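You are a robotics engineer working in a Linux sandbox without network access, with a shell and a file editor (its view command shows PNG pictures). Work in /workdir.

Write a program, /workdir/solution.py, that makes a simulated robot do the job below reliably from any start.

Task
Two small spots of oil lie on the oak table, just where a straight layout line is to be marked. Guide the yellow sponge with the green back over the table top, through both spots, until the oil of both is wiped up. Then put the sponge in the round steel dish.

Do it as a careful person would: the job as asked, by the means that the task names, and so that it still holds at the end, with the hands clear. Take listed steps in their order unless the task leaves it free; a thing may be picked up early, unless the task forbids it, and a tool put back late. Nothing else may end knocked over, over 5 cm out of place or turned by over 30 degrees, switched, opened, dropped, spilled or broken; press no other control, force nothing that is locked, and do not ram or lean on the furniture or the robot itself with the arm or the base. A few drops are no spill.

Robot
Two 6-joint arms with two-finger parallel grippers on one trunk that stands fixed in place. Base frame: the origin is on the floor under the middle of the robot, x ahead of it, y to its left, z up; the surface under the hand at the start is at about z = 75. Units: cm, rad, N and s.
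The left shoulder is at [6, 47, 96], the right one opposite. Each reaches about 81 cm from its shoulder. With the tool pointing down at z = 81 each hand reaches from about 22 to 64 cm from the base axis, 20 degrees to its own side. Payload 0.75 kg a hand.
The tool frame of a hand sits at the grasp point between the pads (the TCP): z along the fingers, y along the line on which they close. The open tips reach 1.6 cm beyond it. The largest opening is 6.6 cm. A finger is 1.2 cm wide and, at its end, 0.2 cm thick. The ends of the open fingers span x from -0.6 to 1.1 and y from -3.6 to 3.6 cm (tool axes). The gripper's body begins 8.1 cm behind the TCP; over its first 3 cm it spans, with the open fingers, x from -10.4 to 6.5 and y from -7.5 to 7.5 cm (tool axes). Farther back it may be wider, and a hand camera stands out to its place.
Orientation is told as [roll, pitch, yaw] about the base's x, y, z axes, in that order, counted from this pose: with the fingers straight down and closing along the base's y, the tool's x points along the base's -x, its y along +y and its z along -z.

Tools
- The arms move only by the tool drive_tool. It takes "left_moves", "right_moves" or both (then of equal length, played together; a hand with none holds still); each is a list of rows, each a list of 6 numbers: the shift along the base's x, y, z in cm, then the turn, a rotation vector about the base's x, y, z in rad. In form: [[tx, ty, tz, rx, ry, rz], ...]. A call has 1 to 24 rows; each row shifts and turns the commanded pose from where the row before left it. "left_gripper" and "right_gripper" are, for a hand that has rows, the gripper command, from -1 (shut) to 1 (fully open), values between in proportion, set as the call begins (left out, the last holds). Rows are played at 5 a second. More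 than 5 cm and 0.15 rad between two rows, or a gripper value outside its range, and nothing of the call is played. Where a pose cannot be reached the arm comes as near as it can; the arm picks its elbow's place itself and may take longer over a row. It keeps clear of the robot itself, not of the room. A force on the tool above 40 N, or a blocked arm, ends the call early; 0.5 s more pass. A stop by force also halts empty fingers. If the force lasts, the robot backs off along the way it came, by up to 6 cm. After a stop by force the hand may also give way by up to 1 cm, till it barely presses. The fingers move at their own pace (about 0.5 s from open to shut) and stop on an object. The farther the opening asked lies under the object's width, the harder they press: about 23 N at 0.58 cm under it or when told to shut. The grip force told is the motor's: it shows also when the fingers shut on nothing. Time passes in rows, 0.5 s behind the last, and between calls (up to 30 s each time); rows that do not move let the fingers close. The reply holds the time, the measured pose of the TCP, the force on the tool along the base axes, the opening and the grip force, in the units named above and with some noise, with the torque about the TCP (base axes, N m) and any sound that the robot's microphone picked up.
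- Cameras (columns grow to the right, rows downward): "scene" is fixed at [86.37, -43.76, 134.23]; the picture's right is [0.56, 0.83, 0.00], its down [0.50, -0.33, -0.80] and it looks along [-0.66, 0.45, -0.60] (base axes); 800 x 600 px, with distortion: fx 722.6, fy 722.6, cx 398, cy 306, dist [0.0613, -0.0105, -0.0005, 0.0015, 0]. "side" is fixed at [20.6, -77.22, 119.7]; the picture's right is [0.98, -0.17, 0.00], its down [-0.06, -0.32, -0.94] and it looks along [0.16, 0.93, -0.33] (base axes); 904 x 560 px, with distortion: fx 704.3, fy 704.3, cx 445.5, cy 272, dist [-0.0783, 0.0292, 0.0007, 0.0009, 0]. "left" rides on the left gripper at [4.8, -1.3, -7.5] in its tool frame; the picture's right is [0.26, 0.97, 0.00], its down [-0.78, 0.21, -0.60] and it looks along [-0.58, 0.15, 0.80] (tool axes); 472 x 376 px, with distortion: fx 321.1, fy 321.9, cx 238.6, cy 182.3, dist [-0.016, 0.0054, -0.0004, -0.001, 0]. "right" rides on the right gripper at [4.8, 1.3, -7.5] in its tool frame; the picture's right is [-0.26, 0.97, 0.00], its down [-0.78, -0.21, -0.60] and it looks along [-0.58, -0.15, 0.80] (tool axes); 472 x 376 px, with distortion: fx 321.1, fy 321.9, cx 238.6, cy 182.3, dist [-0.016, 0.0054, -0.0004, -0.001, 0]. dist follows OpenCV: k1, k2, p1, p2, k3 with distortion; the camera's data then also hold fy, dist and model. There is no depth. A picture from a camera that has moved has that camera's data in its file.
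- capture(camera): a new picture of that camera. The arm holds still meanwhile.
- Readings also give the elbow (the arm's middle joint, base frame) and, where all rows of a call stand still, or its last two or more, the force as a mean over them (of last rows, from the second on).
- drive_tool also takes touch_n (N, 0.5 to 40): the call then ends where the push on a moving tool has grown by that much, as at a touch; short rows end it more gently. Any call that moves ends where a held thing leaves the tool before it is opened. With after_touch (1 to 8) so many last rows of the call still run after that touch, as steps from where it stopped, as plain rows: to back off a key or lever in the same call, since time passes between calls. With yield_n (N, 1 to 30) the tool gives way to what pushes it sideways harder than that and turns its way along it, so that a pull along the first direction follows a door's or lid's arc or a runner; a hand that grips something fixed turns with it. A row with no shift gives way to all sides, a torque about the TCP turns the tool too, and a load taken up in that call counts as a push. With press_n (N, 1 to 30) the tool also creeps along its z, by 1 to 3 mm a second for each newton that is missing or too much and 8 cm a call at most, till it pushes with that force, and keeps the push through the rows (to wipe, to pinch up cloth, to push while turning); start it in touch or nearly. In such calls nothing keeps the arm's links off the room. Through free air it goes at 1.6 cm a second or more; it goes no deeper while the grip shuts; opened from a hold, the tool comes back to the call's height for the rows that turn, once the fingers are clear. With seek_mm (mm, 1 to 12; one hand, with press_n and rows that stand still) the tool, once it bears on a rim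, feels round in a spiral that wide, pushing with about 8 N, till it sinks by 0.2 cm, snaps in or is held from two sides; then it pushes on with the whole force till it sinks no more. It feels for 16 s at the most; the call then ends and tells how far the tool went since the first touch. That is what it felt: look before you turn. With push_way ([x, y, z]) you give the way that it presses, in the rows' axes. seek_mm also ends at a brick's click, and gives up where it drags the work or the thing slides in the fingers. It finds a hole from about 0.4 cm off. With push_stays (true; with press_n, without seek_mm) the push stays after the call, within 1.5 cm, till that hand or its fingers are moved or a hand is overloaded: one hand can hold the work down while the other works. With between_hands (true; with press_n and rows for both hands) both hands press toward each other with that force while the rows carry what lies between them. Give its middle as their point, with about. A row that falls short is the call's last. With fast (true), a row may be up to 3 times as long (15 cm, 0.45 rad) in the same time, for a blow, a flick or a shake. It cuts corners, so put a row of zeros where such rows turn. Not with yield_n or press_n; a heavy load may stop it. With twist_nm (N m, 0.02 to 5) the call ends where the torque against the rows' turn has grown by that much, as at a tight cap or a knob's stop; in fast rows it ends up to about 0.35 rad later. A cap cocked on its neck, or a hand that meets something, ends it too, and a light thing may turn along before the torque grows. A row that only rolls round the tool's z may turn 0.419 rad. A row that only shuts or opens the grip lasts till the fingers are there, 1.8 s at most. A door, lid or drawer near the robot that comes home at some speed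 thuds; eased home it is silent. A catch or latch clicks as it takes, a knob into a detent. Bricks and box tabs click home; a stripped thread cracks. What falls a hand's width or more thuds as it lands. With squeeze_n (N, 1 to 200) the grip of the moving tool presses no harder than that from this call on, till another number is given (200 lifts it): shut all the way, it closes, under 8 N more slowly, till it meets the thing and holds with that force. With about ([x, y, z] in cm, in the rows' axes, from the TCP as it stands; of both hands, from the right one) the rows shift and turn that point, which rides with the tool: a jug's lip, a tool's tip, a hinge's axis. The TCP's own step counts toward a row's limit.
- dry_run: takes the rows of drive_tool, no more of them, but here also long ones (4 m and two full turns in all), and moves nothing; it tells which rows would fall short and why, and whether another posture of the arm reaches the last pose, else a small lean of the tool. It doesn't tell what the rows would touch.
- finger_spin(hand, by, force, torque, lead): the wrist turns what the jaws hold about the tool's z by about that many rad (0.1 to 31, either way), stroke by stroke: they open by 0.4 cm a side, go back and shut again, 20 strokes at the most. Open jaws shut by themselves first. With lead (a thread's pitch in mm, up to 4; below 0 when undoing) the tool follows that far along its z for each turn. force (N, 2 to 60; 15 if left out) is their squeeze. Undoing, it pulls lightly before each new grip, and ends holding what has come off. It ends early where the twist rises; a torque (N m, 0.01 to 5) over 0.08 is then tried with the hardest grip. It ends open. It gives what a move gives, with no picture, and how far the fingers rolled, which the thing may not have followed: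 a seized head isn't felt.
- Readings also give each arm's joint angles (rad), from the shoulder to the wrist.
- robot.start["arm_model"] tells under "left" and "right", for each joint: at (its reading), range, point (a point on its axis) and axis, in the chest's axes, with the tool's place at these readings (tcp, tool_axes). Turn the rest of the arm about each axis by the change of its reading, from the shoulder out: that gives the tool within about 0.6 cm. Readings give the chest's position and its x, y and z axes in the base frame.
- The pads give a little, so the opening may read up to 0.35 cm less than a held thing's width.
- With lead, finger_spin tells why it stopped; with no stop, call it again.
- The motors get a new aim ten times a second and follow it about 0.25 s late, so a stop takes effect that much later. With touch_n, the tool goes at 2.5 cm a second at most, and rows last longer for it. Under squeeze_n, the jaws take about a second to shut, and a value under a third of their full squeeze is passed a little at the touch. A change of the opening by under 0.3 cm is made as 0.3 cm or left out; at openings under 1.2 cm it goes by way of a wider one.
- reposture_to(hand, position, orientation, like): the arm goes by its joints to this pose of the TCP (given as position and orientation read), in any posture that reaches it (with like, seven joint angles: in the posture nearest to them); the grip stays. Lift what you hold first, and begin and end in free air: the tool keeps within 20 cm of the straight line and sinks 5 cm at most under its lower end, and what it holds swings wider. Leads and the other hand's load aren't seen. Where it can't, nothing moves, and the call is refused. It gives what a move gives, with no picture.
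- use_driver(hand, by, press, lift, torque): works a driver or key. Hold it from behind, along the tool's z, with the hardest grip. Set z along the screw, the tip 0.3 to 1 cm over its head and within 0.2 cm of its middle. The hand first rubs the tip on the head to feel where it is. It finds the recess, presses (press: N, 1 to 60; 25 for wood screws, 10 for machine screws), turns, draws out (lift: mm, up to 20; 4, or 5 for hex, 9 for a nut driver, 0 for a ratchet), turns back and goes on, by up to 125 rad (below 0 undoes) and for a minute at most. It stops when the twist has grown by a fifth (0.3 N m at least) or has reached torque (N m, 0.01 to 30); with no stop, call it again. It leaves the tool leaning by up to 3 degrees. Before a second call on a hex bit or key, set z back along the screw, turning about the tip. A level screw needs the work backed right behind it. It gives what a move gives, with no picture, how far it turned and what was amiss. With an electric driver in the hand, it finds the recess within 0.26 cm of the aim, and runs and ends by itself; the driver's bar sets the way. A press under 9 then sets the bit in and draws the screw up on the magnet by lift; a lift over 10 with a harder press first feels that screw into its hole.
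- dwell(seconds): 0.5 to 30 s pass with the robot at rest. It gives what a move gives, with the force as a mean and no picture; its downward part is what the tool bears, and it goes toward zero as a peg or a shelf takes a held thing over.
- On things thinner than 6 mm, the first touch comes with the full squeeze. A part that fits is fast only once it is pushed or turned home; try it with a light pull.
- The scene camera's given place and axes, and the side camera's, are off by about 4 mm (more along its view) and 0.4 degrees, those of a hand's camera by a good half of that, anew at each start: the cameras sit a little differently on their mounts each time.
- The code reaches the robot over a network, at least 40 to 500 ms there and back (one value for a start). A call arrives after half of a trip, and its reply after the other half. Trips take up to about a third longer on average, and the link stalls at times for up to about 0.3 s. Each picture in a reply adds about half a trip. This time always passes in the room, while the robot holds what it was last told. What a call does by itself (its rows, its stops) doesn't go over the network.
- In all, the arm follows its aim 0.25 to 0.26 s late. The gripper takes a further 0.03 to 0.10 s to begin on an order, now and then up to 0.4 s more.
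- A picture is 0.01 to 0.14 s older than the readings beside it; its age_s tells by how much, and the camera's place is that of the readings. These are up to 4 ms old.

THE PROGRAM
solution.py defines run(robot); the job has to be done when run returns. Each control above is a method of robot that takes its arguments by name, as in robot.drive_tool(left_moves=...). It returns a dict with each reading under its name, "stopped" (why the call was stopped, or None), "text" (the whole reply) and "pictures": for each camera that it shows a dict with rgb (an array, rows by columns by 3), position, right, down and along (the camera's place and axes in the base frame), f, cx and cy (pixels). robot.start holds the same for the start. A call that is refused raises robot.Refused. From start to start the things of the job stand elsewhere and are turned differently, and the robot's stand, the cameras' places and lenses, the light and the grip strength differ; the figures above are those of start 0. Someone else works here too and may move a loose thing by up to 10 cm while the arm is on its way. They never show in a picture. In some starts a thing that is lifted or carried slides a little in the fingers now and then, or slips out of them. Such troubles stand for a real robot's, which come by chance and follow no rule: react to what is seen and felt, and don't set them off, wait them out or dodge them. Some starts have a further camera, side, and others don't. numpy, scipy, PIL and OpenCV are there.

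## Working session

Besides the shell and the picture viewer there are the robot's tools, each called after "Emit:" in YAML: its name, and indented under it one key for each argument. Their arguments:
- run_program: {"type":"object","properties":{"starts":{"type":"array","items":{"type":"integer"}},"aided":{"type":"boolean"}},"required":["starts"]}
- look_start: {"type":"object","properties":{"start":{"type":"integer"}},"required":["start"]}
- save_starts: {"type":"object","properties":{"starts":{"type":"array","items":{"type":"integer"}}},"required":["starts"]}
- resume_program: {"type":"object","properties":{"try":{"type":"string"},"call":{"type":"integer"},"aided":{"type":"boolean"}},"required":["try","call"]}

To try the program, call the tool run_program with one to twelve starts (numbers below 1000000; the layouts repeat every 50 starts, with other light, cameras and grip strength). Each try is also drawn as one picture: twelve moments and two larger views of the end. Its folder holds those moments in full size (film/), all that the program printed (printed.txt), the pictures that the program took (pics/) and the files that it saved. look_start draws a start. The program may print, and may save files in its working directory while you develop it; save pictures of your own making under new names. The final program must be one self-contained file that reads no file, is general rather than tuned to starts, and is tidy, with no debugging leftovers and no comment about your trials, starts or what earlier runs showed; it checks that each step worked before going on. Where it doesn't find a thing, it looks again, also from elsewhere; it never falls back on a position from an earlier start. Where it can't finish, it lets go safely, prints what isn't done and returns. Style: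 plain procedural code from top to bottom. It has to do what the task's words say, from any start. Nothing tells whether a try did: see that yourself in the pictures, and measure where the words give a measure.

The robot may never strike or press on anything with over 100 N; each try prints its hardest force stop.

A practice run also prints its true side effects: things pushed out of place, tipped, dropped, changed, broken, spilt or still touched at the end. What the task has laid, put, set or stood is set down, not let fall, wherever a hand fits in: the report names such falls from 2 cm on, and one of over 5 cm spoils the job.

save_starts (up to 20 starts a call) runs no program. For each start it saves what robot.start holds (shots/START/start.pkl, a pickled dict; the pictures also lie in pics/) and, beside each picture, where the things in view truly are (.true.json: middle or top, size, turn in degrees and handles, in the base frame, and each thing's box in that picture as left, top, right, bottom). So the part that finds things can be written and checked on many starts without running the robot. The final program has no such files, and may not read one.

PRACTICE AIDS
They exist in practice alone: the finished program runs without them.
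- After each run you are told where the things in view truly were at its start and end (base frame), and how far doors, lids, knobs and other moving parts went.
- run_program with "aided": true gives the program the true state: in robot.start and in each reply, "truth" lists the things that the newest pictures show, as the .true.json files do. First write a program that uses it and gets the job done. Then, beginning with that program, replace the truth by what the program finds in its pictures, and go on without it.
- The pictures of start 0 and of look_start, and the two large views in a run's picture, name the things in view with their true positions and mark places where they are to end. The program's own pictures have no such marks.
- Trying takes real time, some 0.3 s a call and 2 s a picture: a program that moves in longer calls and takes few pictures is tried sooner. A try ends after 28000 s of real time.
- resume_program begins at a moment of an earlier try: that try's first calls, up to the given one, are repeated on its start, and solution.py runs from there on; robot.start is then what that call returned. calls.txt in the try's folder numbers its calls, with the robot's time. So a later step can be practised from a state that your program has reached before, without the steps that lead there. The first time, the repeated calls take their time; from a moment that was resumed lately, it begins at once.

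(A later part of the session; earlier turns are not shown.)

```bash
cd /workdir; cat main.py | sed -n 330,700p
```

```text
    (aim, aim_R), (position, R) = state["aim"][hand], measured(hand)
    if np.linalg.norm(position - aim) > 4.5 or np.linalg.norm(rotvec(R @ aim_R.T)) > 0.25:
        state["aim"][hand] = position, R
        return False
    return not stopped


def picture(camera):
    pic = dict(state["robot"].capture(camera=camera)["pictures"][camera])
    if camera in SIDE:
        pic["position"] = pic["position"] + measured(camera)[1] @ state["mount"][camera]
        pic["fingers"] = finger_mask(pic, *measured(camera))
    return pic


def bearing(hand, xy):
    d = xy - state["shoulder"][hand][:2]
    return np.arctan2(d[..., 1], d[..., 0])


def stretch(hand, xy, yaw, tilt):
    return np.linalg.norm(xy - WRIST * np.sin(tilt) * heading(yaw) - state["shoulder"][hand][:2], axis=-1)


def rest_pose(hand):
    return state["shoulder"][hand] + [24, -3 * SIDE[hand], 6], attitude(-0.3 * SIDE[hand])


def withdraw(hand):
    position, R = state["aim"][hand]
    if position[2] < TABLE + 14:
        drive(hand, [(np.r_[position[:2] - 2 * heading(bearing(hand, position[:2])), TABLE + 18], R)], speed=2)
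    if np.linalg.norm(position - rest_pose(hand)[0]) > 1:
        drive(hand, [rest_pose(hand)], speed=4)


def search(finder):
    for camera in state["fixed"]:
        found = finder(picture(camera))
        if found is not None:
            return found
    for hand, x, y in (("left", 30, 18), ("right", 30, -18), ("left", 36, 8), ("right", 38, -14), ("left", 24, 30)):
        if not holding(hand):
            xy = np.array([x, y], float)
            drive(hand, [(np.r_[xy, TABLE + 24], attitude(0.5 * bearing(hand, xy), -0.25))], speed=4)
            found = finder(picture(hand))
            withdraw(hand)
            if found is not None:
                return found
    return None


def working_hand(xy):
    return min(SIDE, key=lambda hand: np.linalg.norm(xy - state["shoulder"][hand][:2]))


def plan_grasp(q, worker):
    helper, plans = OTHER[worker], []
    for hand, tilt in ((worker, WORK_TILT), (worker, 0.0), (helper, 0.0), (helper, 0.35), (helper, 0.5), (worker, 0.55)):
        yaw = bearing(hand, q[:2]) + wrap(q[3] - bearing(hand, q[:2]), np.pi)
        span = stretch(hand, q[:2], yaw, tilt)
        cramped = max(0, NEAREST_X - 2 - q[0], STRAIGHT_WRIST - span) * (tilt > 0)
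        plans.append((max(span, REACH) + cramped, hand, yaw, tilt))
    return min(plans, key=lambda plan: plan[0])[1:]


def sight_sponge(hand, guess):
    pic = picture(hand)
    patches = green_patches(pic)
    if not patches:
        return guess, np.inf
    outline, edge = max(patches, key=lambda patch: len(patch[1]))
    middle = on_plane(pic, outline, guess[2])[:, :2].mean(0)
    fits = []
    for xy in (guess[:2], middle, middle - 2 * heading(guess[3]), middle + 2 * heading(guess[3])):
        q, misfit = fit_sponge(pic, edge, np.r_[xy, guess[2:4], 0, 0], 2.0, 0.07)
        fits.append((q, misfit + np.maximum(abs(q - guess)[2:] - [4, 0.8, 0.5, 0.5], 0).sum()))
        if fits[-1][1] < GOOD_FIT / 3:
            break
    return min(fits, key=lambda fit: fit[1])


def fingertips(hand, q):
    tcp, R = measured(hand)
    return (tcp + (TIP + [[0, -JAW, 0], [0, JAW, 0]]) @ R.T - q[:3]) @ sponge_axes(q)


def hook_poses(hand, q, side, tilt, targets):
    aim, aim_R = state["aim"][hand]
    R, axes, tip = measured(hand)[1], sponge_axes(q), TIP + [0, side * JAW, 0]
    now = fingertips(hand, q)[max(side, 0)]
    poses = []
    for gap, height, roll in targets:
        goal_R = axes @ attitude(0, tilt, -side * roll)
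        shift = axes @ ([0.9 * np.tan(tilt), side * (SPONGE[1] / 2 + gap), height] - now)
        poses.append((aim + shift + (R - goal_R) @ tip, goal_R @ R.T @ aim_R))
    return poses


def straddle(hand, q, side, tilt):
    untouched, hooked = q, False
    for leeway in (3.5, 1.0, 1.0) + (1.5,) * 7:
        before = q
        q, misfit = sight_sponge(hand, before)
        if misfit > GOOD_FIT or np.linalg.norm(q[:2] - before[:2]) > leeway or abs(q[3] - before[3]) > leeway / 7:
            break
        tips = fingertips(hand, q)
        gap, height = side * tips[max(side, 0), 1] - SPONGE[1] / 2, tips[max(side, 0), 2]
        if height > -0.25 and not hooked:
            untouched = q
        if np.linalg.norm(q[4:] - untouched[4:]) > 0.1:
            break
        if hooked and (np.ptp(tips[:, 2]) > 0.6 or np.any(abs(tips[:, :2].mean(0)) > [1.8, 0.28])):
            break
        if hooked and tips[:, 2].max() < -1.5:
            return untouched, q
        if hooked:
            targets, speed = [(0.05, -DEPTH, 0)], 0.3
        elif height > 2.8 or gap < -0.25:
            targets, speed = [(1.1, 1.5, HOOK)], 0.8
        elif height > -0.25:
            targets, speed = [(0.5, -0.55, HOOK)], 0.4
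        elif gap > 0.25:
            targets, speed = [(-0.25, height + 0.2 * (height < -0.5), HOOK)], 0.25
        else:
            targets, speed, hooked = [(-0.25, -0.5, 0.03), (-0.3, -1.1, 0)], 0.25, True
        if not drive(hand, hook_poses(hand, q, side, tilt, targets), speed):
            break
    return None


def overhang(hand, tilt):
    pic, (tcp, R) = picture(hand), measured(hand)
    steps = np.arange(0, 10, 0.1)
    middle_line = tcp + steps[:, None] * (R @ [-np.cos(tilt), 0, np.sin(tilt)])
    return 0.1 * np.sum(sample(green_mask(pic), project(pic, middle_line)))


def grasp(hand, seen, yaw, tilt, scene):
    side = 1 if wrap(yaw - bearing(hand, seen[:2])) > 0 else -1
    R = attitude(yaw, tilt, -side * HOOK)
    above = seen[:3] + 5 * UP - R @ TIP
    high = above + np.r_[-3 * heading(bearing(hand, seen[:2])) * (stretch(hand, seen[:2], yaw, tilt) > 35), 7]
    if not (drive(hand, [(high, R)], speed=4, grip=1) and drive(hand, [(above, R)], speed=1.5)):
        return False
    if sponge_moved(picture("scene"), scene, seen):
        return False
    sightings = straddle(hand, np.r_[seen[:3], yaw, 0, 0], side, tilt)
    if sightings is None:
        return False
    untouched, q = sightings
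    depth = -fingertips(hand, q)[:, 2].min()
    drive(hand, [], grip=GRIP)
    tcp, R = measured(hand)
    pitch = np.arcsin(R[:, 2] @ sponge_axes(q)[:, 0])
    raised = q[2] - TABLE - SPONGE[2]
    state["held"] = {
        "shift": untouched[:2] - seen[:2],
        "ahead": (q[:2] - tcp[:2]) @ heading(q[3]),
        "floor": tcp[2] - (raised if seen[2] > TABLE + SPONGE[2] + 0.5 else 0),
        "spare": SPONGE[2] - depth,
        "R": turn("z", -q[3]) @ turn("xy", np.clip(untouched[4:], -0.05, 0.05)) @ attitude(q[3], pitch),
        "tilt": tilt,
        "overhang": overhang(hand, tilt)}
    return holding(hand)


def tip_clearance(hand, q, misfit):
    if misfit == np.inf:
        return np.inf
    outside = np.maximum(abs(fingertips(hand, q) + SPONGE[2] / 2 * UP) - SPONGE / 2, 0)
    return np.linalg.norm(outside, axis=1).min() if misfit < GOOD_FIT else 0.0


def shake(hand, row):
    rows = [list(row), [0.0] * 6, list(-row), [0.0] * 6] * 3
    state["reading"] = state["robot"].drive_tool(**{hand + "_moves": rows}, fast=True)
    if state["reading"]["stopped"]:
        state["aim"][hand] = measured(hand)


def rise(hand, z):
    for lead in (1.0, 0.3, 0.3):
        lack = z - measured(hand)[0][2]
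        position, R = state["aim"][hand]
        if lack < 0.3 or not drive(hand, [(position + (lack + lead) * UP, R)], speed=0.9):
            return


def level_jaws(hand, tips):
    position, R = state["aim"][hand]
    roll = np.clip((tips[0, 2] - tips[1, 2]) / (2 * JAW), -0.15, 0.15)
    level = Rotation.from_rotvec(roll * np.cross(R[:, 1], UP)).as_matrix() @ R
    if abs(roll) > 0.02:
        drive(hand, [(position + (R - level) @ TIP, level)], speed=0.3)


def slide(hand, way, distance, height):
    start, R = measured(hand)[0], state["aim"][hand][1]
    sag = 1.5 * max(0.0, -way[:2] @ heading(bearing(hand, start[:2])))
    for _ in range(8):
        position = measured(hand)[0]
        rest = distance - (position - start) @ way
        step = min(rest, 1.4) * way + np.clip(height - position[2] + sag, -0.6, 1.6) * UP
        sag = 0.0
        if rest < 0.3 or not drive(hand, [(state["aim"][hand][0] + step, R)], speed=0.7):
            return


def slide_off(hand, q, back):
    place = q[:2]
    beyond, depth = (0.3, 1.6) if np.linalg.norm(place - state["dish"]) < DISH_RADIUS else (1.8, 2.2)
    for attempt in range(3):
        if attempt:
            position, R = state["aim"][hand]
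            drive(hand, [], grip=GRIP)
            drive(hand, [(np.r_[position[:2] + place - q[:2], measured(hand)[0][2]], R)], speed=0.7)
            drive(hand, [], grip=1)
            q, misfit = sight_sponge(hand, np.r_[place, q[2:]])
            if misfit > GOOD_FIT:
                break
        tips = fingertips(hand, q)
        along, _, height = tips.mean(0)
        level_jaws(hand, tips)
        slide(hand, back, along + SPONGE[0] / 2 + beyond, measured(hand)[0][2] + np.clip(-depth - height, -0.8, 0.6))
        q, misfit = sight_sponge(hand, q)
        if misfit > GOOD_FIT or fingertips(hand, q)[:, 0].mean() < 0.6 - SPONGE[0] / 2:
            break
    return q


def let_go(hand):
    was_holding = holding(hand)
    drive(hand, [], grip=1)
    tcp, R = measured(hand)
    along = np.cross(R[:, 1], UP)
    q, misfit = sight_sponge(hand, np.r_[tcp + 0.3 * UP, np.arctan2(along[1], along[0]), 0, 0])
    if tip_clearance(hand, q, misfit) > 0.6:
        return True
    depths = -fingertips(hand, q)[:, 2] if misfit < GOOD_FIT else np.full(2, DEPTH)
    if misfit < GOOD_FIT and (was_holding or depths.min() > 1.2):
        q = slide_off(hand, q, -along)
    for attempt in range(3):
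        if attempt:
            drive(hand, [], grip=GRIP)
            drive(hand, [], grip=1)
        for row in (np.r_[0, 0, 0, 0.4 * UP], np.r_[0, 0, 0, 0.4 * UP], np.r_[0, 0, 0, 0.3 * along], np.r_[3 * R[:, 1], 0, 0, 0]):
            rise(hand, tcp[2] + depths.mean() + 1.4)
            q, misfit = sight_sponge(hand, q)
            if tip_clearance(hand, q, misfit) > 0.6:
                return True
            shake(hand, row)
    return False


def held_pose(xy, yaw, height):
    held = state["held"]
    return np.r_[xy + held["shift"] - held["ahead"] * heading(yaw), held["floor"] + height], turn("z", yaw) @ held["R"]


def has_slid(hand):
    return abs(overhang(hand, state["held"]["tilt"]) - state["held"]["overhang"]) > 1.5


def gap_to_path(point, start, end):
    way = end - start
    return np.linalg.norm(start + way * np.clip((point - start) @ way / (way @ way + 1e-9), 0, 1) - point)


def carry(hand, xy, yaw):
    position, R = state["aim"][hand]
    near_dish = gap_to_path(state["dish"], position[:2] - state["held"]["shift"], xy) < DISH_RADIUS + SPONGE_RADIUS + 0.8
    height = DISH_HEIGHT + 3.3 if near_dish else 4.5
    lifted = np.r_[position[:2], state["held"]["floor"] + height]
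    if lifted[2] > position[2] + 0.3 and not (drive(hand, [(lifted, R)], speed=1.2) and holding(hand)):
        return False
    return drive(hand, [held_pose(xy, yaw, height)], speed=1.8) and holding(hand)


def set_down(hand, xy, yaw, floor=0.0):
    goal, R = held_pose(xy, yaw, floor)
    for height, trust in ((1.3, [0.6, 0.6, 0]), (0.0, [0.6, 0.6, 1])):
        error = np.clip(measured(hand)[0] - state["aim"][hand][0], -0.8, 0.8)
        if not (drive(hand, [(goal + height * UP - trust * error, R)], speed=0.7) and holding(hand)):
            return False
    return True


def place_costs(places, room, oil_gap):
    to_oil = np.linalg.norm(places[:, None] - state["oil"][::10], axis=2).min(1)
    to_dish = np.linalg.norm(places - state["dish"], axis=1)
    lacks = np.array([7 - room, NEAREST_X - places[:, 0], oil_gap - to_oil, DISH_RADIUS + 7.5 - to_dish])
    return [3, 5, 3, 3] @ np.maximum(lacks, 0)


def hand_over(hand, taker, places, room):
    facing, costs, options = bearing(taker, places), place_costs(places, room, 9.0), []
    for skew in (0.0, 0.2, 0.4):
        yaws = bearing(hand, places) + SIDE[taker] * skew
        taking = stretch(taker, places, facing + wrap(yaws - facing, np.pi), WORK_TILT)
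        far = np.maximum(stretch(hand, places, yaws, state["held"]["tilt"]), taking)
        total = costs + 3 * np.maximum(far - REACH + 1.5, 0) + 2 * np.maximum(STRAIGHT_WRIST + 5 - taking, 0) + 0.2 * far + 3 * skew
        options.append((total.min(), places[total.argmin()], yaws[total.argmin()]))
    _, place, yaw = min(options, key=lambda option: option[0])
    return carry(hand, place, yaw) and set_down(hand, place, yaw)


def waiting_place(hand, places, room, camera):
    shoulder = state["shoulder"][hand]
    lean = WRIST * np.sin(WORK_TILT) * heading(bearing(hand, places))
    tcp = np.c_[places, np.full(len(places), TABLE + 6)]
    wrist = np.c_[places - lean, tcp[:, 2] + WRIST * np.cos(WORK_TILT)]
    span = np.linalg.norm(wrist - shoulder, axis=1, keepdims=True)
    elbow = (wrist + shoulder) / 2 + UP * np.sqrt(np.maximum(30 ** 2 - span ** 2 / 4, 0))
    arm = np.concatenate([np.linspace(tcp, wrist, 4), np.linspace(wrist, elbow, 4)]) - camera
    oil = state["oil"]
    targets = [np.r_[xy, TABLE] for xy in (oil[oil[:, 1].argmin()], oil[oil[:, 1].argmax()], state["dish"])]
    clearance = np.min([np.linalg.norm(np.cross(arm, t - camera), axis=2) / np.linalg.norm(t - camera) for t in targets], (0, 1))
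    costs = place_costs(places, room, 11) + 5 * np.maximum(span[:, 0] - REACH, 0) + 2 * np.maximum(15 - clearance, 0)
    return places[np.argmin(costs + 0.1 * np.linalg.norm(places - oil.mean(0), axis=1))]


def stroke_ends(target):
    oil = state["oil"]
    centre = oil.mean(0)
    along, across = np.linalg.svd(oil - centre, full_matrices=False)[2]
    across = across * np.sign((state["dish"] - centre) @ across)
    span = (oil - centre) @ along
    ends = centre + np.outer([span.min() - SPONGE_RADIUS - 1, span.max() + SPONGE_RADIUS + 1], along)
    limit = gap_to_path(state["dish"], *ends) - DISH_RADIUS - SPONGE_RADIUS - 1.2
    return ends + across * np.clip(min((target.mean(0) - centre) @ across, limit), -2.8, 2.8)


def rub(hand, target, press, waiting):
    here = measured(hand)[0][:2]
    near, far = sorted(stroke_ends(target), key=lambda end: np.linalg.norm(end - here))
    path = [near, far, near] + [far] * int(np.linalg.norm(far - waiting) < np.linalg.norm(near - waiting))
    if not carry(hand, near, bearing(hand, near)):
        return False
    for xy in path:
        if not (drive(hand, [held_pose(xy, bearing(hand, xy), -press)], speed=0.9) and holding(hand)):
            return False
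    return True


def oil_region():
    region = np.zeros(np.ceil((AREA[2:] - AREA[:2]) / CELL).astype(int), np.uint8)
    return cv2.fillConvexPoly(region, cv2.convexHull(cells_of(state["oil"])), 1)


def oil_left(pic):
    oily, _ = oil_map(pic)
    left = cv2.morphologyEx(oily, cv2.MORPH_OPEN, disc(0.45)) & cv2.dilate(oil_region(), disc(1.5))
    return np.argwhere(left) * CELL + AREA[:2]


def film_change(pic, earlier):
    (now, top), (before, _) = table_top(pic), table_top(earlier)
    change = cv2.GaussianBlur((now - before).mean(2), (0, 0), 0.5 / CELL)
    region = oil_region() > 0
    if top[region].mean() < 0.9:
        return np.inf
    return abs(local_contrast(change, top))[region & top].max()


def wipe(hand, waiting):
    target, press, earlier = state["oil"], 0.5, None
    dish = find_dish(picture("scene"))
    while state["rubs"] < MOST_RUBS:
        state["rubs"] += 1
        state["dish"] = state["dish"] if dish is None else dish
```

```bash
cd /workdir; cat main.py | sed -n 700,1300p
```

```text
        state["dish"] = state["dish"] if dish is None else dish
        press = min(press, state["held"]["spare"])
        if not (rub(hand, target, press, waiting) and carry(hand, waiting, bearing(hand, waiting))) or has_slid(hand):
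            return False
        pic = picture("scene")
        left = oil_left(pic)
        if len(left):
            target, press = left, press + 0.3
        elif earlier is not None and film_change(pic, earlier) < 0.02:
            return True
        dish, earlier = find_dish(pic), pic
    return False


def dish_in_place():
    for camera in state["fixed"]:
        centre, support = fit_rim(*steel_map(picture(camera)), state["dish"])
        if support >= 18 and np.linalg.norm(centre - state["dish"]) < (0.6 if camera == "scene" else 1.5):
            return True
    return False


def put_in_dish(hand, waiting):
    for attempt in range(3):
        dish = search(find_dish) if carry(hand, waiting, bearing(hand, waiting)) else None
        if dish is None:
            return False
        unmoved = attempt > 0 and np.linalg.norm(dish - state["dish"]) < 0.6
        state["dish"], yaw = dish, bearing(hand, dish)
        place = dish + 0.7 * heading(yaw)
        if hand != working_hand(dish) and stretch(hand, place, yaw, state["held"]["tilt"]) > REACH + 2:
            return False
        if not carry(hand, place, yaw) or has_slid(hand):
            return False
        if dish_in_place() or unmoved:
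            return set_down(hand, place, yaw, DISH_FLOOR)
    return False


def push_off_rim(seen):
    hand = working_hand(seen[:2])
    yaw, rim = bearing(hand, seen[:2]), TABLE + DISH_HEIGHT
    R = attitude(yaw, WORK_TILT)
    drive(hand, [(np.r_[seen[:2] - 6 * heading(yaw), rim + 10], R)], speed=4, grip=1)
    q, misfit = sight_sponge(hand, np.r_[seen[:2], rim + 2, seen[3], 0, 0])
    corners, normal = sponge_corners(q, 0), sponge_axes(q)[:, 2]
    on_rim = misfit < GOOD_FIT and corners[:, 2].max() > rim + 2
    if on_rim:
        middle = (q[:3] - SPONGE[2] / 2 * normal)[:2]
        distance = np.linalg.norm(state["dish"] - middle)
        way, travel = (state["dish"] - middle) / distance, distance + 0.5
        if distance > DISH_RADIUS - 2 and normal[:2] @ way < -0.2:
            way, travel = -way, DISH_RADIUS + SPONGE_RADIUS + 2 - distance
        behind = np.min((np.vstack([corners, corners - SPONGE[2] * normal])[:, :2] - middle) @ way)
        start = np.r_[middle + (behind - 1.5) * way, rim + 1.6] - R @ TIP
        if drive(hand, [(start + 7 * UP, R)], grip=-1) and drive(hand, [(start, R)], speed=1):
            slide(hand, np.r_[way, 0], travel - behind - 2.5, start[2])
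            slide(hand, np.r_[-way, 0], 3.5, start[2] + 0.5)
        let_go(hand)
    withdraw(hand)
    return on_rim


def begin(robot):
    start = robot.start
    state.update(robot=robot, reading=start, rubs=0, fixed=[name for name in ("scene", "side") if name in start["pictures"]])
    state["aim"] = {hand: measured(hand) for hand in SIDE}
    state["mount"] = {hand: camera_offset(start["pictures"][hand], *measured(hand))[0] for hand in SIDE}
    state["shoulder"] = {hand: np.array(start["arm_model"][hand]["point"][1]) + start["chest position"] for hand in SIDE}


def run(robot):
    begin(robot)
    for hand in SIDE:
        withdraw(hand)
    state["oil"] = find_oil(robot.start["pictures"]["scene"])
    if state["oil"] is None:
        state["oil"] = search(find_oil)
    if state["oil"] is None:
        print("Not done: the oil spots were not found.")
        return
    wiped = placed = False
    for rounds_left in range(MOST_ROUNDS, -1, -1):
        state["dish"] = search(find_dish)
        q = None if state["dish"] is None else search(find_sponge)
        if q is None:
            break
        distance = np.linalg.norm(q[:2] - state["dish"])
        if distance < DISH_RADIUS + SPONGE_RADIUS + 1 and push_off_rim(q):
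            continue
        if distance < DISH_RADIUS / 2 and (placed or not rounds_left):
            print("Done." if wiped else "Not done: the sponge is in the dish, but the oil is not all wiped up.")
            return
        if not rounds_left:
            break
        pic = picture("scene")
        places, room = free_places(pic, q)
        worker = working_hand(state["dish"] if wiped else state["oil"].mean(0))
        hand, yaw, tilt = plan_grasp(q, worker)
        placed = False
        if grasp(hand, q, yaw, tilt, pic):
            if hand == worker and tilt > 0:
                waiting = waiting_place(hand, places, room, pic["position"])
                wiped = wiped or wipe(hand, waiting)
                placed = holding(hand) and (wiped or state["rubs"] == MOST_RUBS) and put_in_dish(hand, waiting)
            if holding(hand) and not placed:
                hand_over(hand, working_hand(state["dish"]) if wiped else worker, places, room)
        if not let_go(hand):
            print("The sponge does not come off the open fingers.")
            break
        withdraw(hand)
    print("Not done: the sponge is not in the dish" + ("." if wiped else " and the oil is not all wiped up."))
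```

```bash
cd /workdir; cat dev.py; echo ------; cat exp7.py; echo -----; cat runs/033_start39/log.txt | tail -40; ls runs/033_start39 runs/033_start39/pics | head -80
```

```text
np.set_printoptions(precision=1, suppress=True, linewidth=200)
_file = open("log.txt", "w")
_notes = []


def _say(*a):
    print(*a, file=_file, flush=True)


def _note(*a):
    _say(*a)
    _notes.append(" ".join(str(x) for x in a))


def _log(name, show):
    inner = globals()[name]

    def outer(*a, **k):
        r = inner(*a, **k)
        show(r, *a, **k)
        return r
    globals()[name] = outer


def _play(r, h, poses, speed, grip):
    rd = state["reading"]; p, R = measured(h); a, Ra = state["aim"][h]
    _say("  ", h[0], "t", rd["time"], "p", p, "err", p - a, "F", rd[h + "_wrist_force"], "w", rd[h + "_grip_width"], rd[h + "_gripper_force"])
    if r:
        _note("STOP(%.0fs %s w%.1f)" % (rd["time"], r[:40], rd[h + "_grip_width"]))


def _carry(r, h, xy, yaw):
    _say("carry", h, xy, round(yaw, 2), r, "height %.1f" % (measured(h)[0][2] - state["held"]["floor"]))
    pass


def _let_go(r, h):
    _note("LETGO", r, "|")


_log("play", _play)
_log("carry", _carry)
_log("let_go", _let_go)
_log("overhang", lambda r, *a: _note("oh%.1f" % r))
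_log("push_off_rim", lambda r, *a: _note("PUSHED" if r else "flat"))
_log("shake", lambda r, *a: _note("SHAKE"))
_log("slide", lambda r, h, w, d, z: _note("slide%.1f" % d))
_log("sight_sponge", lambda r, h, g: _say("   sight", r[0][:3], np.degrees(r[0][3:]).round(1), "misfit %.2f" % r[1], "tips", *fingertips(h, r[0])))
_log("find_sponge", lambda r, p: _note("sponge", r if r is None else r[:3]))
_log("sponge_moved", lambda r, *a: r and _note("MOVED"))
_log("find_dish", lambda r, p: _say("find_dish", r))
_log("find_oil", lambda r, p: _say("find_oil", None if r is None else (r.min(0), r.max(0))))
_log("fit_rim", lambda r, *a: _say("   rim", r[0], r[1]))
_log("plan_grasp", lambda r, q, w: _note(r[0], "y%.1f t%.2f s%.0f" % (r[1], r[2], stretch(r[0], q[:2], r[1], r[2]))))
_log("grasp", lambda r, *a: (_say("GRASP", r, {k: np.round(v, 2).tolist() for k, v in state.get("held", {}).items() if k not in ("R", "outline")} if r else ""), _note("grasp", state["held"]["shift"] if r else "FAILED")))
_log("oil_left", lambda r, p: _note("oil%d" % len(r)))
_log("film_change", lambda r, *a: _note("film%.3f" % r))
_log("waiting_place", lambda r, *a: _say("waiting", r))
for _n in ("hand_over", "wipe", "put_in_dish", "dish_in_place", "set_down"):
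    _log(_n, lambda r, *a, _n=_n: _say(_n.upper(), r) if r else _note(_n.upper(), r))
_run = run


def run(robot):
    try:
        _run(robot)
    finally:
        print(*_notes, flush=True)
------


_orig = dict(globals())
_done = []


def _slip(hand):
    drive(hand, [], grip=1)
    if tip_clearance(hand, *sight_sponge(hand, np.r_[measured(hand)[0], np.arctan2(*np.cross(measured(hand)[1][:, 1], UP)[1::-1]), 0, 0])) < 0.3:
        shake(hand, np.r_[0, 0, 0, 0.3 * UP])
    drive(hand, [], grip=GRIP)
    _note("<<SLIP>>")


def carry(hand, xy, yaw):
    if not _done and (FAULT == "slip_right" and hand == "right" or FAULT == "slip_left" and hand == "left"):
        _done.append(1)
        here = measured(hand)[0][:2]
        _orig["carry"](hand, (here + xy) / 2, yaw)
        _slip(hand)
    return _orig["carry"](hand, xy, yaw)


def set_down(hand, xy, yaw, floor=0.0):
    if floor and not _done and FAULT == "slip_dish":
        _done.append(1)
        _slip(hand)
    if floor and not _done and FAULT in ("miss", "miss_side"):
        _done.append(1)
        xy = xy + (2.8 * heading(yaw) if FAULT == "miss" else 3.5 * heading(yaw + 1.57))
        _orig["carry"](hand, xy, yaw)
        _note("<<MISS>>")
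    return _orig["set_down"](hand, xy, yaw, floor)


def has_slid(hand):
    if not _done and FAULT == "slid":
        _done.append(1)
        _note("<<SLID>>")
        return True
    return _orig["has_slid"](hand)


def put_in_dish(hand, waiting):
    global search, REACH
    if not _done and FAULT == "dish_moved":
        _done.append(1)

        def search(finder):
            global search
            search = _orig["search"]
            _note("<<DISH>>")
            return search(finder) + [-2, 6]
    if not _done and FAULT == "left_places":
        _done.append(1)
        REACH = 30
        r = _orig["put_in_dish"](hand, waiting)
        REACH = _orig["REACH"]
        return r
    return _orig["put_in_dish"](hand, waiting)


def working_hand(xy):
    if FAULT == "left_places" and np.linalg.norm(xy - state["dish"]) < 4:
        return "left"
    return _orig["working_hand"](xy)


def grasp(hand, seen, yaw, tilt, scene):
    if not _done and FAULT.startswith("moved"):
        _done.append(1)
        if _orig["grasp"](hand, seen, yaw, tilt, scene):
            place = seen[:2] + ([-3, 8] if FAULT == "moved_far" else [2.5, -2])
            carry(hand, place, yaw + 0.3) and set_down(hand, place, yaw + 0.3)
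        let_go(hand)
        withdraw(hand)
        _note("<<MOVED>>")
    return _orig["grasp"](hand, seen, yaw, tilt, scene)


def run(robot):
    global FAULT
    x = [t for t in robot.start["truth"] if t["name"] == "sponge"][0]["centre"][0]
    FAULT = FAULTS[min(FAULTS, key=lambda k: abs(k - x))]
    _note(FAULT)
    _orig["run"](robot)
-----
oil0
film0.020
WIPE True
   r t 83.0 p [33.2  9.  82.9] err [0.  0.1 0.7] F [-8.4, -17.4, 1.8] w 3.8 6.4
carry right [32.8  8.4] 1.12 True height 5.2
   rim [ 55.8 -19.6] 114
find_dish [ 55.8 -19.6]
   r t 85.1 p [33.   8.7 83.5] err [-0.2 -0.2 -1.7] F [-2.8, -3.8, -7.3] w 3.8 6.2
   r t 90.3 p [ 56.6 -18.4  86. ] err [-0.3  0.4  0.8] F [-15.9, -7.4, 0.2] w 3.8 6.0
carry right [ 56.4 -19.2] 0.5 True height 8.3
oh4.2
   rim [ 55.8 -19.6] 90
DISH_IN_PLACE True
   r t 92.5 p [ 59.  -17.1  86. ] err [-0.2  0.4  0.8] F [-19.1, -10.9, 0.1] w 3.8 6.0
carry right [ 58.9 -17.9] 0.5 True height 8.3
<<MISS>>
   r t 95.0 p [ 59.4 -17.1  81.7] err [0.  0.5 1.3] F [1.6, 1.0, 6.0] w 3.8 7.5
   r t 96.9 p [ 59.6 -17.1  80.1] err [0.3 0.6 1.8] F [2.9, 2.1, 7.6] w 3.82 7.0
SET_DOWN True
PUT_IN_DISH True
   r t 99.0 p [ 59.5 -17.2  80.1] err [0.3 0.6 1.8] F [-9.7, -4.7, -0.2] w 6.6 0.0
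   sight [ 58.5 -17.8  81. ] [ 29.8  10.4 -19.4] misfit 0.02 tips [ 0.5 -3.3 -2.9] [ 0.8  3.3 -3. ]
   r t 101.3 p [ 57.5 -18.3  78.7] err [-0.5  0.2 -1.2] F [19.2, 10.6, -6.5] w 6.6 0.1
   r t 103.2 p [ 56.4 -18.9  80.4] err [-0.4  0.2 -1. ] F [19.1, 11.3, -5.1] w 6.6 0.1
   r t 104.9 p [ 55.2 -19.6  80.8] err [-0.4  0.2 -0.9] F [16.0, 10.0, -5.1] w 6.6 0.1
   r t 106.2 p [ 54.6 -19.9  80.8] err [-0.4  0.2 -0.8] F [16.9, 10.1, -5.1] w 6.6 0.2
slide5.6
   sight [ 58.3 -17.8  81.1] [ 29.3  10.6 -19.5] misfit 0.02 tips [-4.5 -3.2 -0.3] [-4.3  3.4 -0.3]
   r t 108.9 p [ 54.5 -19.9  85. ] err [-0.5  0.2 -1.2] F [-1.5, -0.5, -8.5] w 6.6 0.1
   sight [ 58.4 -17.8  81.1] [ 29.4  10.1 -18.9] misfit 0.02 tips [-3.1 -3.2  3.7] [-2.9  3.4  3.6]
LETGO True |
   r t 111.2 p [ 53.2 -20.7  92. ] err [-0.1  0.4 -1. ] F [1.6, 2.0, -7.6] w 6.6 0.1
   r t 114.0 p [ 30.6 -43.3 103.3] err [0.6 0.7 1.3] F [12.5, 3.0, 3.1] w 6.6 0.0
   rim [ 55.8 -19.6] 96
find_dish [ 55.8 -19.6]
sponge [ 56.3 -18.2  79.6]
   r t 117.6 p [ 50.9 -21.2  90.2] err [-0.2  0.   1. ] F [-12.3, -7.1, 1.0] w 6.6 0.0
   sight [ 55.9 -19.9  83.5] [146.1  60.1   9.9] misfit 1.21 tips [4.3 0.6 5.6] [8.4 0.3 0.4]
   r t 121.2 p [ 30.4 -43.4 103.2] err [0.4 0.6 1.2] F [11.0, 3.5, 2.5] w 6.6 0.1
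flat
runs/033_start39:
calls.txt
film
film.png
log.txt
pics
printed.txt
solution.py

runs/033_start39/pics:
000_left.json
000_left.png
000_right.json
000_right.png
000_scene.json
000_scene.png
000_side.json
000_side.png
004_scene.json
004_scene.png
005_scene.json
005_scene.png
006_scene.json
006_scene.png
010_scene.json
010_scene.png
011_right.json
011_right.png
013_right.json
013_right.png
015_right.json
015_right.png
018_right.json
018_right.png
020_right.json
020_right.png
023_right.json
023_right.png
025_right.json
025_right.png
026_scene.json
026_scene.png
041_right.json
041_right.png
042_scene.json
042_scene.png
054_right.json
054_right.png
055_scene.json
055_scene.png
057_scene.json
057_scene.png
061_right.json
061_right.png
062_scene.json
062_scene.png
068_right.json
068_right.png
074_right.json
074_right.png
077_right.json
077_right.png
080_scene.json
080_scene.png
081_scene.json
081_scene.png
083_right.json
083_right.png
```

```bash
cd /workdir; cat runs/033_start37/log.txt | tail -70; cat endview.py; cat mont.py; cat t_sight.py
```

```text
   r t 82.1 p [34.9  4.3 79.2] err [-0.  -0.3  0.6] F [0.0, -0.3, 6.4] w 3.73 6.2
   r t 89.7 p [ 35.  -21.3  78.6] err [-0.2 -0.2  0.1] F [9.7, 11.2, -3.5] w 3.73 7.1
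   r t 97.2 p [35.   3.9 78.8] err [ 0.1 -0.7  0.3] F [-8.4, -18.8, 5.2] w 3.73 6.8
   r t 99.2 p [34.5  3.5 81. ] err [-0.4 -1.1 -2.5] F [-0.9, -2.6, -9.6] w 3.7 5.7
   r t 101.3 p [30.1 10.2 83.3] err [ 0.1 -0.7 -0.2] F [-9.0, -22.9, 1.3] w 3.7 5.6
carry right [30.7  9.4] 1.16 True height 4.3
oh2.9
oil0
film0.009
WIPE True
   r t 103.1 p [30.1 10.3 83.3] err [ 0.1 -0.7 -0.2] F [-7.5, -19.3, 2.2] w 3.7 6.3
carry right [30.7  9.4] 1.16 True height 4.3
   rim [51.8 -9.7] 102
find_dish [51.8 -9.7]
   r t 105.2 p [29.9  9.8 83.8] err [-0.1 -1.1 -2.7] F [-2.0, -4.6, -8.9] w 3.7 5.6
   r t 109.4 p [51.1 -8.2 85.4] err [-0.6 -0.4 -1.1] F [-10.7, -8.4, -3.2] w 3.7 5.6
carry right [52.4 -9.3] 0.68 True height 6.4
oh3.1
   rim [51.9 -9.7] 56
DISH_IN_PLACE True
   r t 111.5 p [49.1 -5.7 85.6] err [-0.4 -0.7 -0.9] F [-11.2, -12.2, -2.6] w 3.7 5.8
carry right [50.2 -6.6] 0.68 True height 6.6
<<MISS>>
   r t 114.0 p [49.6 -5.2 82.2] err [-0.1 -0.5  0.4] F [-7.4, -8.8, 7.4] w 3.7 6.2
   r t 115.7 p [49.8 -5.  80.9] err [ 0.2 -0.2  0.9] F [4.0, 3.6, 8.1] w 3.73 6.5
SET_DOWN True
PUT_IN_DISH True
   r t 117.3 p [49.5 -4.9 80.3] err [-0.1 -0.2  0.3] F [2.3, 2.5, 4.2] w 6.6 0.1
   sight [49.8 -5.8 82.2] [36.6 22.5 -2.9] misfit 0.01 tips [-0.1 -3.3 -2.8] [-0.6  3.1 -4.5]
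   r t 119.5 p [49.5 -5.2 80. ] err [-0.2 -0.2  0. ] F [0.7, 1.7, 3.1] w 6.6 0.0
   r t 121.4 p [48.2 -6.2 79.8] err [-0.4 -0.4 -1.7] F [17.6, 14.5, -6.7] w 6.6 0.1
   r t 123.0 p [46.9 -7.4 79.9] err [-0.6 -0.6 -2.4] F [17.2, 14.2, -10.1] w 6.6 0.0
   r t 124.7 p [45.9 -8.3 80.5] err [-0.7 -0.8 -2.5] F [16.7, 14.9, -10.3] w 6.6 0.0
slide4.7
   sight [ 46.2 -10.6  84.8] [ 23.1  39.6 -20. ] misfit 0.00 tips [-2.  -3.6 -5.2] [-3.1  2.8 -6.6]
   r t 127.2 p [45.8 -8.3 80.5] err [0. 0. 0.] F [-4.3, -3.3, 0.3] w 3.89 8.4
STOP(127s stopped in row 2 (right hand): the held  w3.9)
   r t 128.7 p [45.8 -8.4 80.5] err [-0. -0. -0.] F [-4.8, -3.7, 0.6] w 3.73 8.9
   r t 132.0 p [50.2 -2.9 80.3] err [-0.  -0.1 -0.2] F [-18.5, -17.3, -0.2] w 3.73 8.7
   r t 133.6 p [50.2 -2.9 80.3] err [-0.  -0.1 -0.2] F [-18.3, -15.1, 0.3] w 6.6 0.0
   sight [49.4 -7.3 86.1] [ 14.8   1.4 -19. ] misfit 0.17 tips [ 0.9  2.  -8.5] [-1.2  7.9 -6.3]
   r t 136.7 p [49.9 -3.2 83.1] err [-0.3 -0.5 -3.4] F [-1.7, -1.6, -12.9] w 6.6 0.1
   r t 138.4 p [50.  -3.1 85.7] err [-0.2 -0.3 -3.4] F [-1.0, -0.3, -13.0] w 6.6 0.1
   sight [50.7 -4.4 88.7] [ 16.5   6.2 -18.5] misfit 0.01 tips [-0.6 -1.3 -5.1] [-2.5  4.8 -3.4]
LETGO True |
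   r t 142.2 p [ 30.6 -43.5 102.6] err [0.6 0.4 0.6] F [13.9, 3.5, -0.4] w 6.6 0.1
   rim [ 18.5 -17.2] 15
find_dish None
   rim [ 68.  -10.9] 16
find_dish None
   l t 145.3 p [30.2 18.1 99.3] err [0.2 0.1 0.3] F [-11.2, 12.9, -6.3] w 6.6 0.1
   rim [68.7 24. ] 0
find_dish None
   l t 148.1 p [ 30.2  44.  102.4] err [ 0.2 -0.   0.4] F [12.6, -3.3, 7.2] w 6.6 0.0
   r t 150.5 p [ 30.4 -18.   99.7] err [0.4 0.  0.7] F [-12.2, -14.0, -9.0] w 6.6 0.1
   rim [ 39.9 -11.4] 24
find_dish None
   r t 153.3 p [ 30.5 -43.4 102.7] err [0.5 0.6 0.7] F [14.1, 3.0, 3.7] w 6.6 0.0
   l t 156.3 p [36.1  8.2 99.3] err [0.1 0.2 0.3] F [-20.0, 23.7, -10.2] w 6.6 0.0
   rim [68.3 10.9] 0
find_dish None
   l t 159.7 p [ 30.3  44.  102.6] err [0.3 0.  0.5] F [12.7, -2.7, 5.0] w 6.6 0.0
   r t 162.3 p [ 38.2 -13.8  99.2] err [0.2 0.2 0.2] F [-18.6, -18.4, -12.3] w 6.6 0.1
   rim [ 54.1 -19.2] 9
find_dish None
   r t 165.3 p [ 30.5 -43.7 102.7] err [0.5 0.3 0.6] F [13.7, 3.1, 2.7] w 6.57 0.0
   l t 167.2 p [24.1 30.4 99.7] err [0.1 0.4 0.7] F [-9.2, 8.6, -6.8] w 6.6 0.0
   rim [47.5 41. ] 8
find_dish None
   l t 169.3 p [ 29.9  44.  102.1] err [-0.1  0.   0.1] F [5.7, -1.3, -1.8] w 6.6 0.1
"""first and last scene picture of each run, seen from above, contrast raised"""
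import sys, glob, numpy as np, cv2
from common import loadpic, rectify
import main as M
tiles = []
for run in sorted(glob.glob(f"runs/{sys.argv[1]}_start*"), key=lambda r: int(r.split("start")[1])):
    files = sorted(glob.glob(run + "/pics/*_scene.png"))
    first, last = loadpic(files[0]), loadpic(files[-1])
    oil = M.find_oil(first)
    c = oil.mean(0) if oil is not None else np.array([36, -10])
    a, b = [rectify(p, 75, c[0] - 8, c[0] + 26, c[1] - 16, c[1] + 16, 0.13)[:260, :245, ::-1].copy() for p in (first, last)]
    cv2.putText(a, run.split("_")[1], (3, 14), 0, 0.5, (0, 0, 255), 1)
    tiles.append(np.vstack([a, b]))
while len(tiles) % 6: tiles.append(0 * tiles[0])
cv2.imwrite("view/m.png", np.vstack([np.hstack(tiles[i:i + 6]) for i in range(0, len(tiles), 6)]))
import sys,cv2,numpy as np,os
def mont(files,out,cols,w):
    ims=[]
    for f in files:
        im=cv2.imread(f) if os.path.exists(f) else np.zeros((300,400,3),np.uint8)
        h=int(w*0.75)
        s=min(w/im.shape[1],h/im.shape[0])
        im=cv2.resize(im,None,fx=s,fy=s,interpolation=cv2.INTER_AREA)
        c=np.zeros((h,w,3),np.uint8); c[:im.shape[0],:im.shape[1]]=im[:h,:w]
        cv2.putText(c,f[-34:],(3,14),0,0.45,(0,0,255),1)
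        ims.append(c)
    while len(ims)%cols: ims.append(np.zeros_like(ims[0]))
    cv2.imwrite(out,np.vstack([np.hstack(ims[i:i+cols]) for i in range(0,len(ims),cols)]))
if __name__=='__main__':
    mont(sys.argv[4:],sys.argv[1],int(sys.argv[2]),int(sys.argv[3]))
import sys, glob, numpy as np
from common import loadpic
import main as M
np.set_printoptions(precision=2, suppress=True, linewidth=200)
run, hand, n = sys.argv[1], sys.argv[2], int(sys.argv[3])
files = sorted(glob.glob(f"runs/{run}/pics/*_{hand}.png"))
s = M.SIDE[hand]
A = np.array([[0.26 * s, 0.97, 0], [-0.78, 0.21 * s, -0.60], [-0.58, 0.15 * s, 0.80]])
def pose(p):
    B = np.array([p["right"], p["down"], p["along"]])
    U, _, Vt = np.linalg.svd(B.T @ A); R = U @ Vt
    return p["position"] - R @ [4.8, -1.3 * s, -7.5], R
p0 = loadpic(files[0]); mount = M.camera_offset(p0, *pose(p0))[0]
q = None
for f in files[1:n + 1]:
    p = loadpic(f); tcp, R = pose(p)
    p["position"] = p["position"] + R @ mount; p["fingers"] = M.finger_mask(p, tcp, R)
    M.picture = lambda c: p; M.measured = lambda h: (tcp, R)
    al = np.cross(R[:, 1], M.UP)
    q, m = M.sight_sponge(hand, np.r_[tcp[:2], 78.2, np.arctan2(al[1], al[0]), 0, 0] if q is None else q)
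    print(f[-13:-4], q[:3], np.degrees(q[3:]).round(1), "%.2f" % m, *M.fingertips(hand, q))
```

```bash
cd /workdir; python mont.py view/m.png 3 500 runs/033_start39/pics/068_right.png runs/033_start39/pics/081_scene.png runs/033_start39/pics/083_right.png $(ls runs/033_start37/pics/*_right.png | sed -n '13,18p'); ls runs/033_start37/pics/*_right.png
```

```text
runs/033_start37/pics/000_right.png
runs/033_start37/pics/011_right.png
runs/033_start37/pics/013_right.png
runs/033_start37/pics/015_right.png
runs/033_start37/pics/018_right.png
runs/033_start37/pics/020_right.png
runs/033_start37/pics/023_right.png
runs/033_start37/pics/025_right.png
runs/033_start37/pics/040_right.png
runs/033_start37/pics/053_right.png
runs/033_start37/pics/066_right.png
runs/033_start37/pics/073_right.png
runs/033_start37/pics/080_right.png
runs/033_start37/pics/086_right.png
runs/033_start37/pics/092_right.png
runs/033_start37/pics/095_right.png
runs/033_start37/pics/105_right.png
runs/033_start37/pics/112_right.png
```

View /workdir/view/m.png

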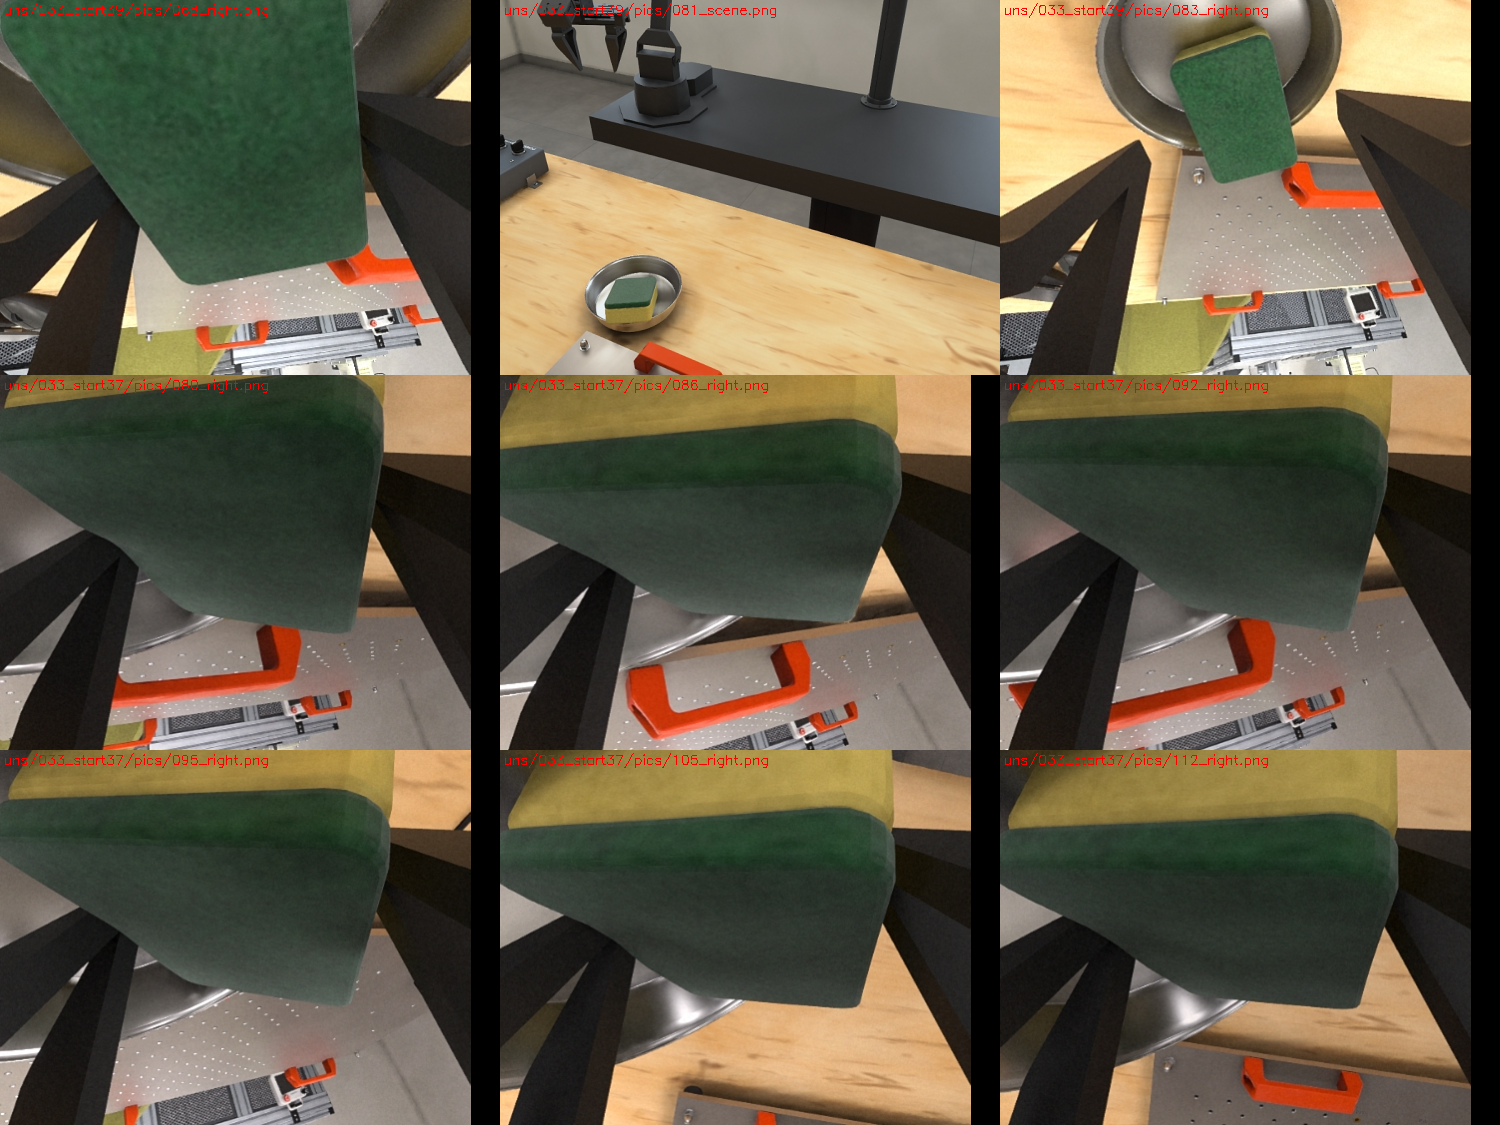

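```bash
cd /workdir; cat runs/033_start14/printed.txt; echo; cat runs/033_start29/printed.txt; echo; grep -n "oh[0-9]" runs/033_start14/log.txt runs/033_start29/log.txt; ls runs/033_start14/pics/*_right.png | xargs -n1 basename | tr '\n' ' '; echo; ls runs/033_start29/pics/*_right.png | xargs -n1 basename | tr '\n' ' '; for r in runs/03[0-3]_start*; do echo $r $(grep -o "oh[0-9.]*" $r/log.txt | tr '\n' ' '); done
```

```text
Done.
slip_left sponge [32.  12.7 78.2] left y-2.2 t0.00 s43 oh4.8 grasp [0.8 0.5] <<SLIP>> HAND_OVER False LETGO True | sponge [31.4 12.2 78.2] left y-1.4 t0.00 s43 oh4.9 grasp [0.6 0.5] slide6.2 LETGO True | sponge [29.7 11.9 78.2] right y1.7 t0.40 s57 oh5.0 grasp [ 1.  -0.9] oh3.0 WIPE False slide6.9 LETGO True | sponge [ 53.8 -22.9  78.2] right y0.5 t0.40 s46 oh3.6 grasp [ 0.8 -0.5] oh3.2 oil0 oh2.9 oil0 film0.010 oh3.7 slide5.4 LETGO True | sponge [51.3 -2.5 79.6] flat

Done.
slip_right sponge [38.4  4.5 78.2] right y0.0 t0.40 s57 STOP(28s stopped in row 1 (right hand): the held  w3.5) oh5.0 grasp [ 0.3 -0.9] <<SLIP>> WIPE False LETGO True | sponge [36.9  3.3 78.2] right y1.0 t0.40 s51 STOP(67s stopped in row 1 (right hand): the held  w3.4) oh4.3 grasp [ 0.3 -0.9] oh6.1 WIPE False slide6.6 LETGO True | sponge [30.9  5.3 78.2] right y1.1 t0.40 s50 STOP(145s stopped in row 1 (right hand): the held  w3.5) oh5.1 grasp [ 0.3 -0.9] STOP(152s stopped in row 2 (right hand): the held  w3.8) STOP(153s stopped in row 1 (right hand): the held  w3.6) oh5.8 oil0 oh5.7 oil0 film0.008 oh4.0 slide5.5 LETGO True | sponge [ 52.2 -10.2  79.6] flat

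runs/033_start14/log.txt:23:oh4.8
runs/033_start14/log.txt:61:oh4.9
runs/033_start14/log.txt:103:oh5.0
runs/033_start14/log.txt:119:oh3.0
runs/033_start14/log.txt:161:oh3.6
runs/033_start14/log.txt:176:oh3.2
runs/033_start14/log.txt:188:oh2.9
runs/033_start14/log.txt:199:oh3.7
runs/033_start29/log.txt:25:oh5.0
runs/033_start29/log.txt:64:oh4.3
runs/033_start29/log.txt:79:oh6.1
runs/033_start29/log.txt:125:oh5.1
runs/033_start29/log.txt:144:oh5.8
runs/033_start29/log.txt:156:oh5.7
runs/033_start29/log.txt:167:oh4.0
000_right.png 089_right.png 091_right.png 093_right.png 096_right.png 098_right.png 100_right.png 103_right.png 120_right.png 126_right.png 133_right.png 135_right.png 145_right.png 147_right.png 149_right.png 151_right.png 153_right.png 156_right.png 158_right.png 160_right.png 173_right.png 184_right.png 190_right.png 195_right.png 200_right.png 203_right.png 210_right.png 
000_right.png 011_right.png 013_right.png 016_right.png 018_right.png 021_right.png 023_right.png 027_right.png 033_right.png 038_right.png 049_right.png 051_right.png 054_right.png 056_right.png 059_right.png 062_right.png 077_right.png 083_right.png 090_right.png 093_right.png 103_right.png 105_right.png 107_right.png 110_right.png 112_right.png 114_right.png 117_right.png 119_right.png 122_right.png 137_right.png 149_right.png 155_right.png 160_right.png 166_right.png 168_right.png 174_right.png runs/030_start29
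runs/030_start30
runs/030_start36
runs/030_start37
runs/030_start39
runs/030_start4
runs/031_start29
runs/031_start30
runs/031_start36
runs/031_start37
runs/031_start39
runs/031_start4
runs/032_start29
runs/032_start37
runs/032_start39
runs/032_start4
runs/033_start14 oh4.8 oh4.9 oh5.0 oh3.0 oh3.6 oh3.2 oh2.9 oh3.7
runs/033_start29 oh5.0 oh4.3 oh6.1 oh5.1 oh5.8 oh5.7 oh4.0
runs/033_start30 oh4.5 oh4.0 oh4.0 oh4.0 oh4.1 oh4.1
runs/033_start33 oh4.8 oh4.7 oh6.1 oh4.9 oh4.9 oh5.0
runs/033_start36 oh4.6 oh3.9 oh3.8 oh4.1 oh3.8 oh3.6
runs/033_start37 oh4.2 oh2.9 oh2.8 oh2.9 oh3.1
runs/033_start39 oh5.0 oh4.1 oh4.3 oh4.2
runs/033_start4 oh4.4 oh5.6 oh5.0 oh5.0 oh4.8
runs/033_start8 oh4.6 oh5.1 oh4.3 oh4.2 oh4.8 oh3.8
runs/033_start9 oh4.6 oh4.6 oh3.9 oh3.0 oh3.0 oh3.0grep: runs/030_start29/log.txt: No such file or directory
grep: runs/030_start30/log.txt: No such file or directory
grep: runs/030_start36/log.txt: No such file or directory
grep: runs/030_start37/log.txt: No such file or directory
grep: runs/030_start39/log.txt: No such file or directory
grep: runs/030_start4/log.txt: No such file or directory
grep: runs/031_start29/log.txt: No such file or directory
grep: runs/031_start30/log.txt: No such file or directory
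grep: runs/031_start36/log.txt: No such file or directory
grep: runs/031_start37/log.txt: No such file or directory
grep: runs/031_start39/log.txt: No such file or directory
grep: runs/031_start4/log.txt: No such file or directory
grep: runs/032_start29/log.txt: No such file or directory
grep: runs/032_start37/log.txt: No such file or directory
grep: runs/032_start39/log.txt: No such file or directory
grep: runs/032_start4/log.txt: No such file or directory
```

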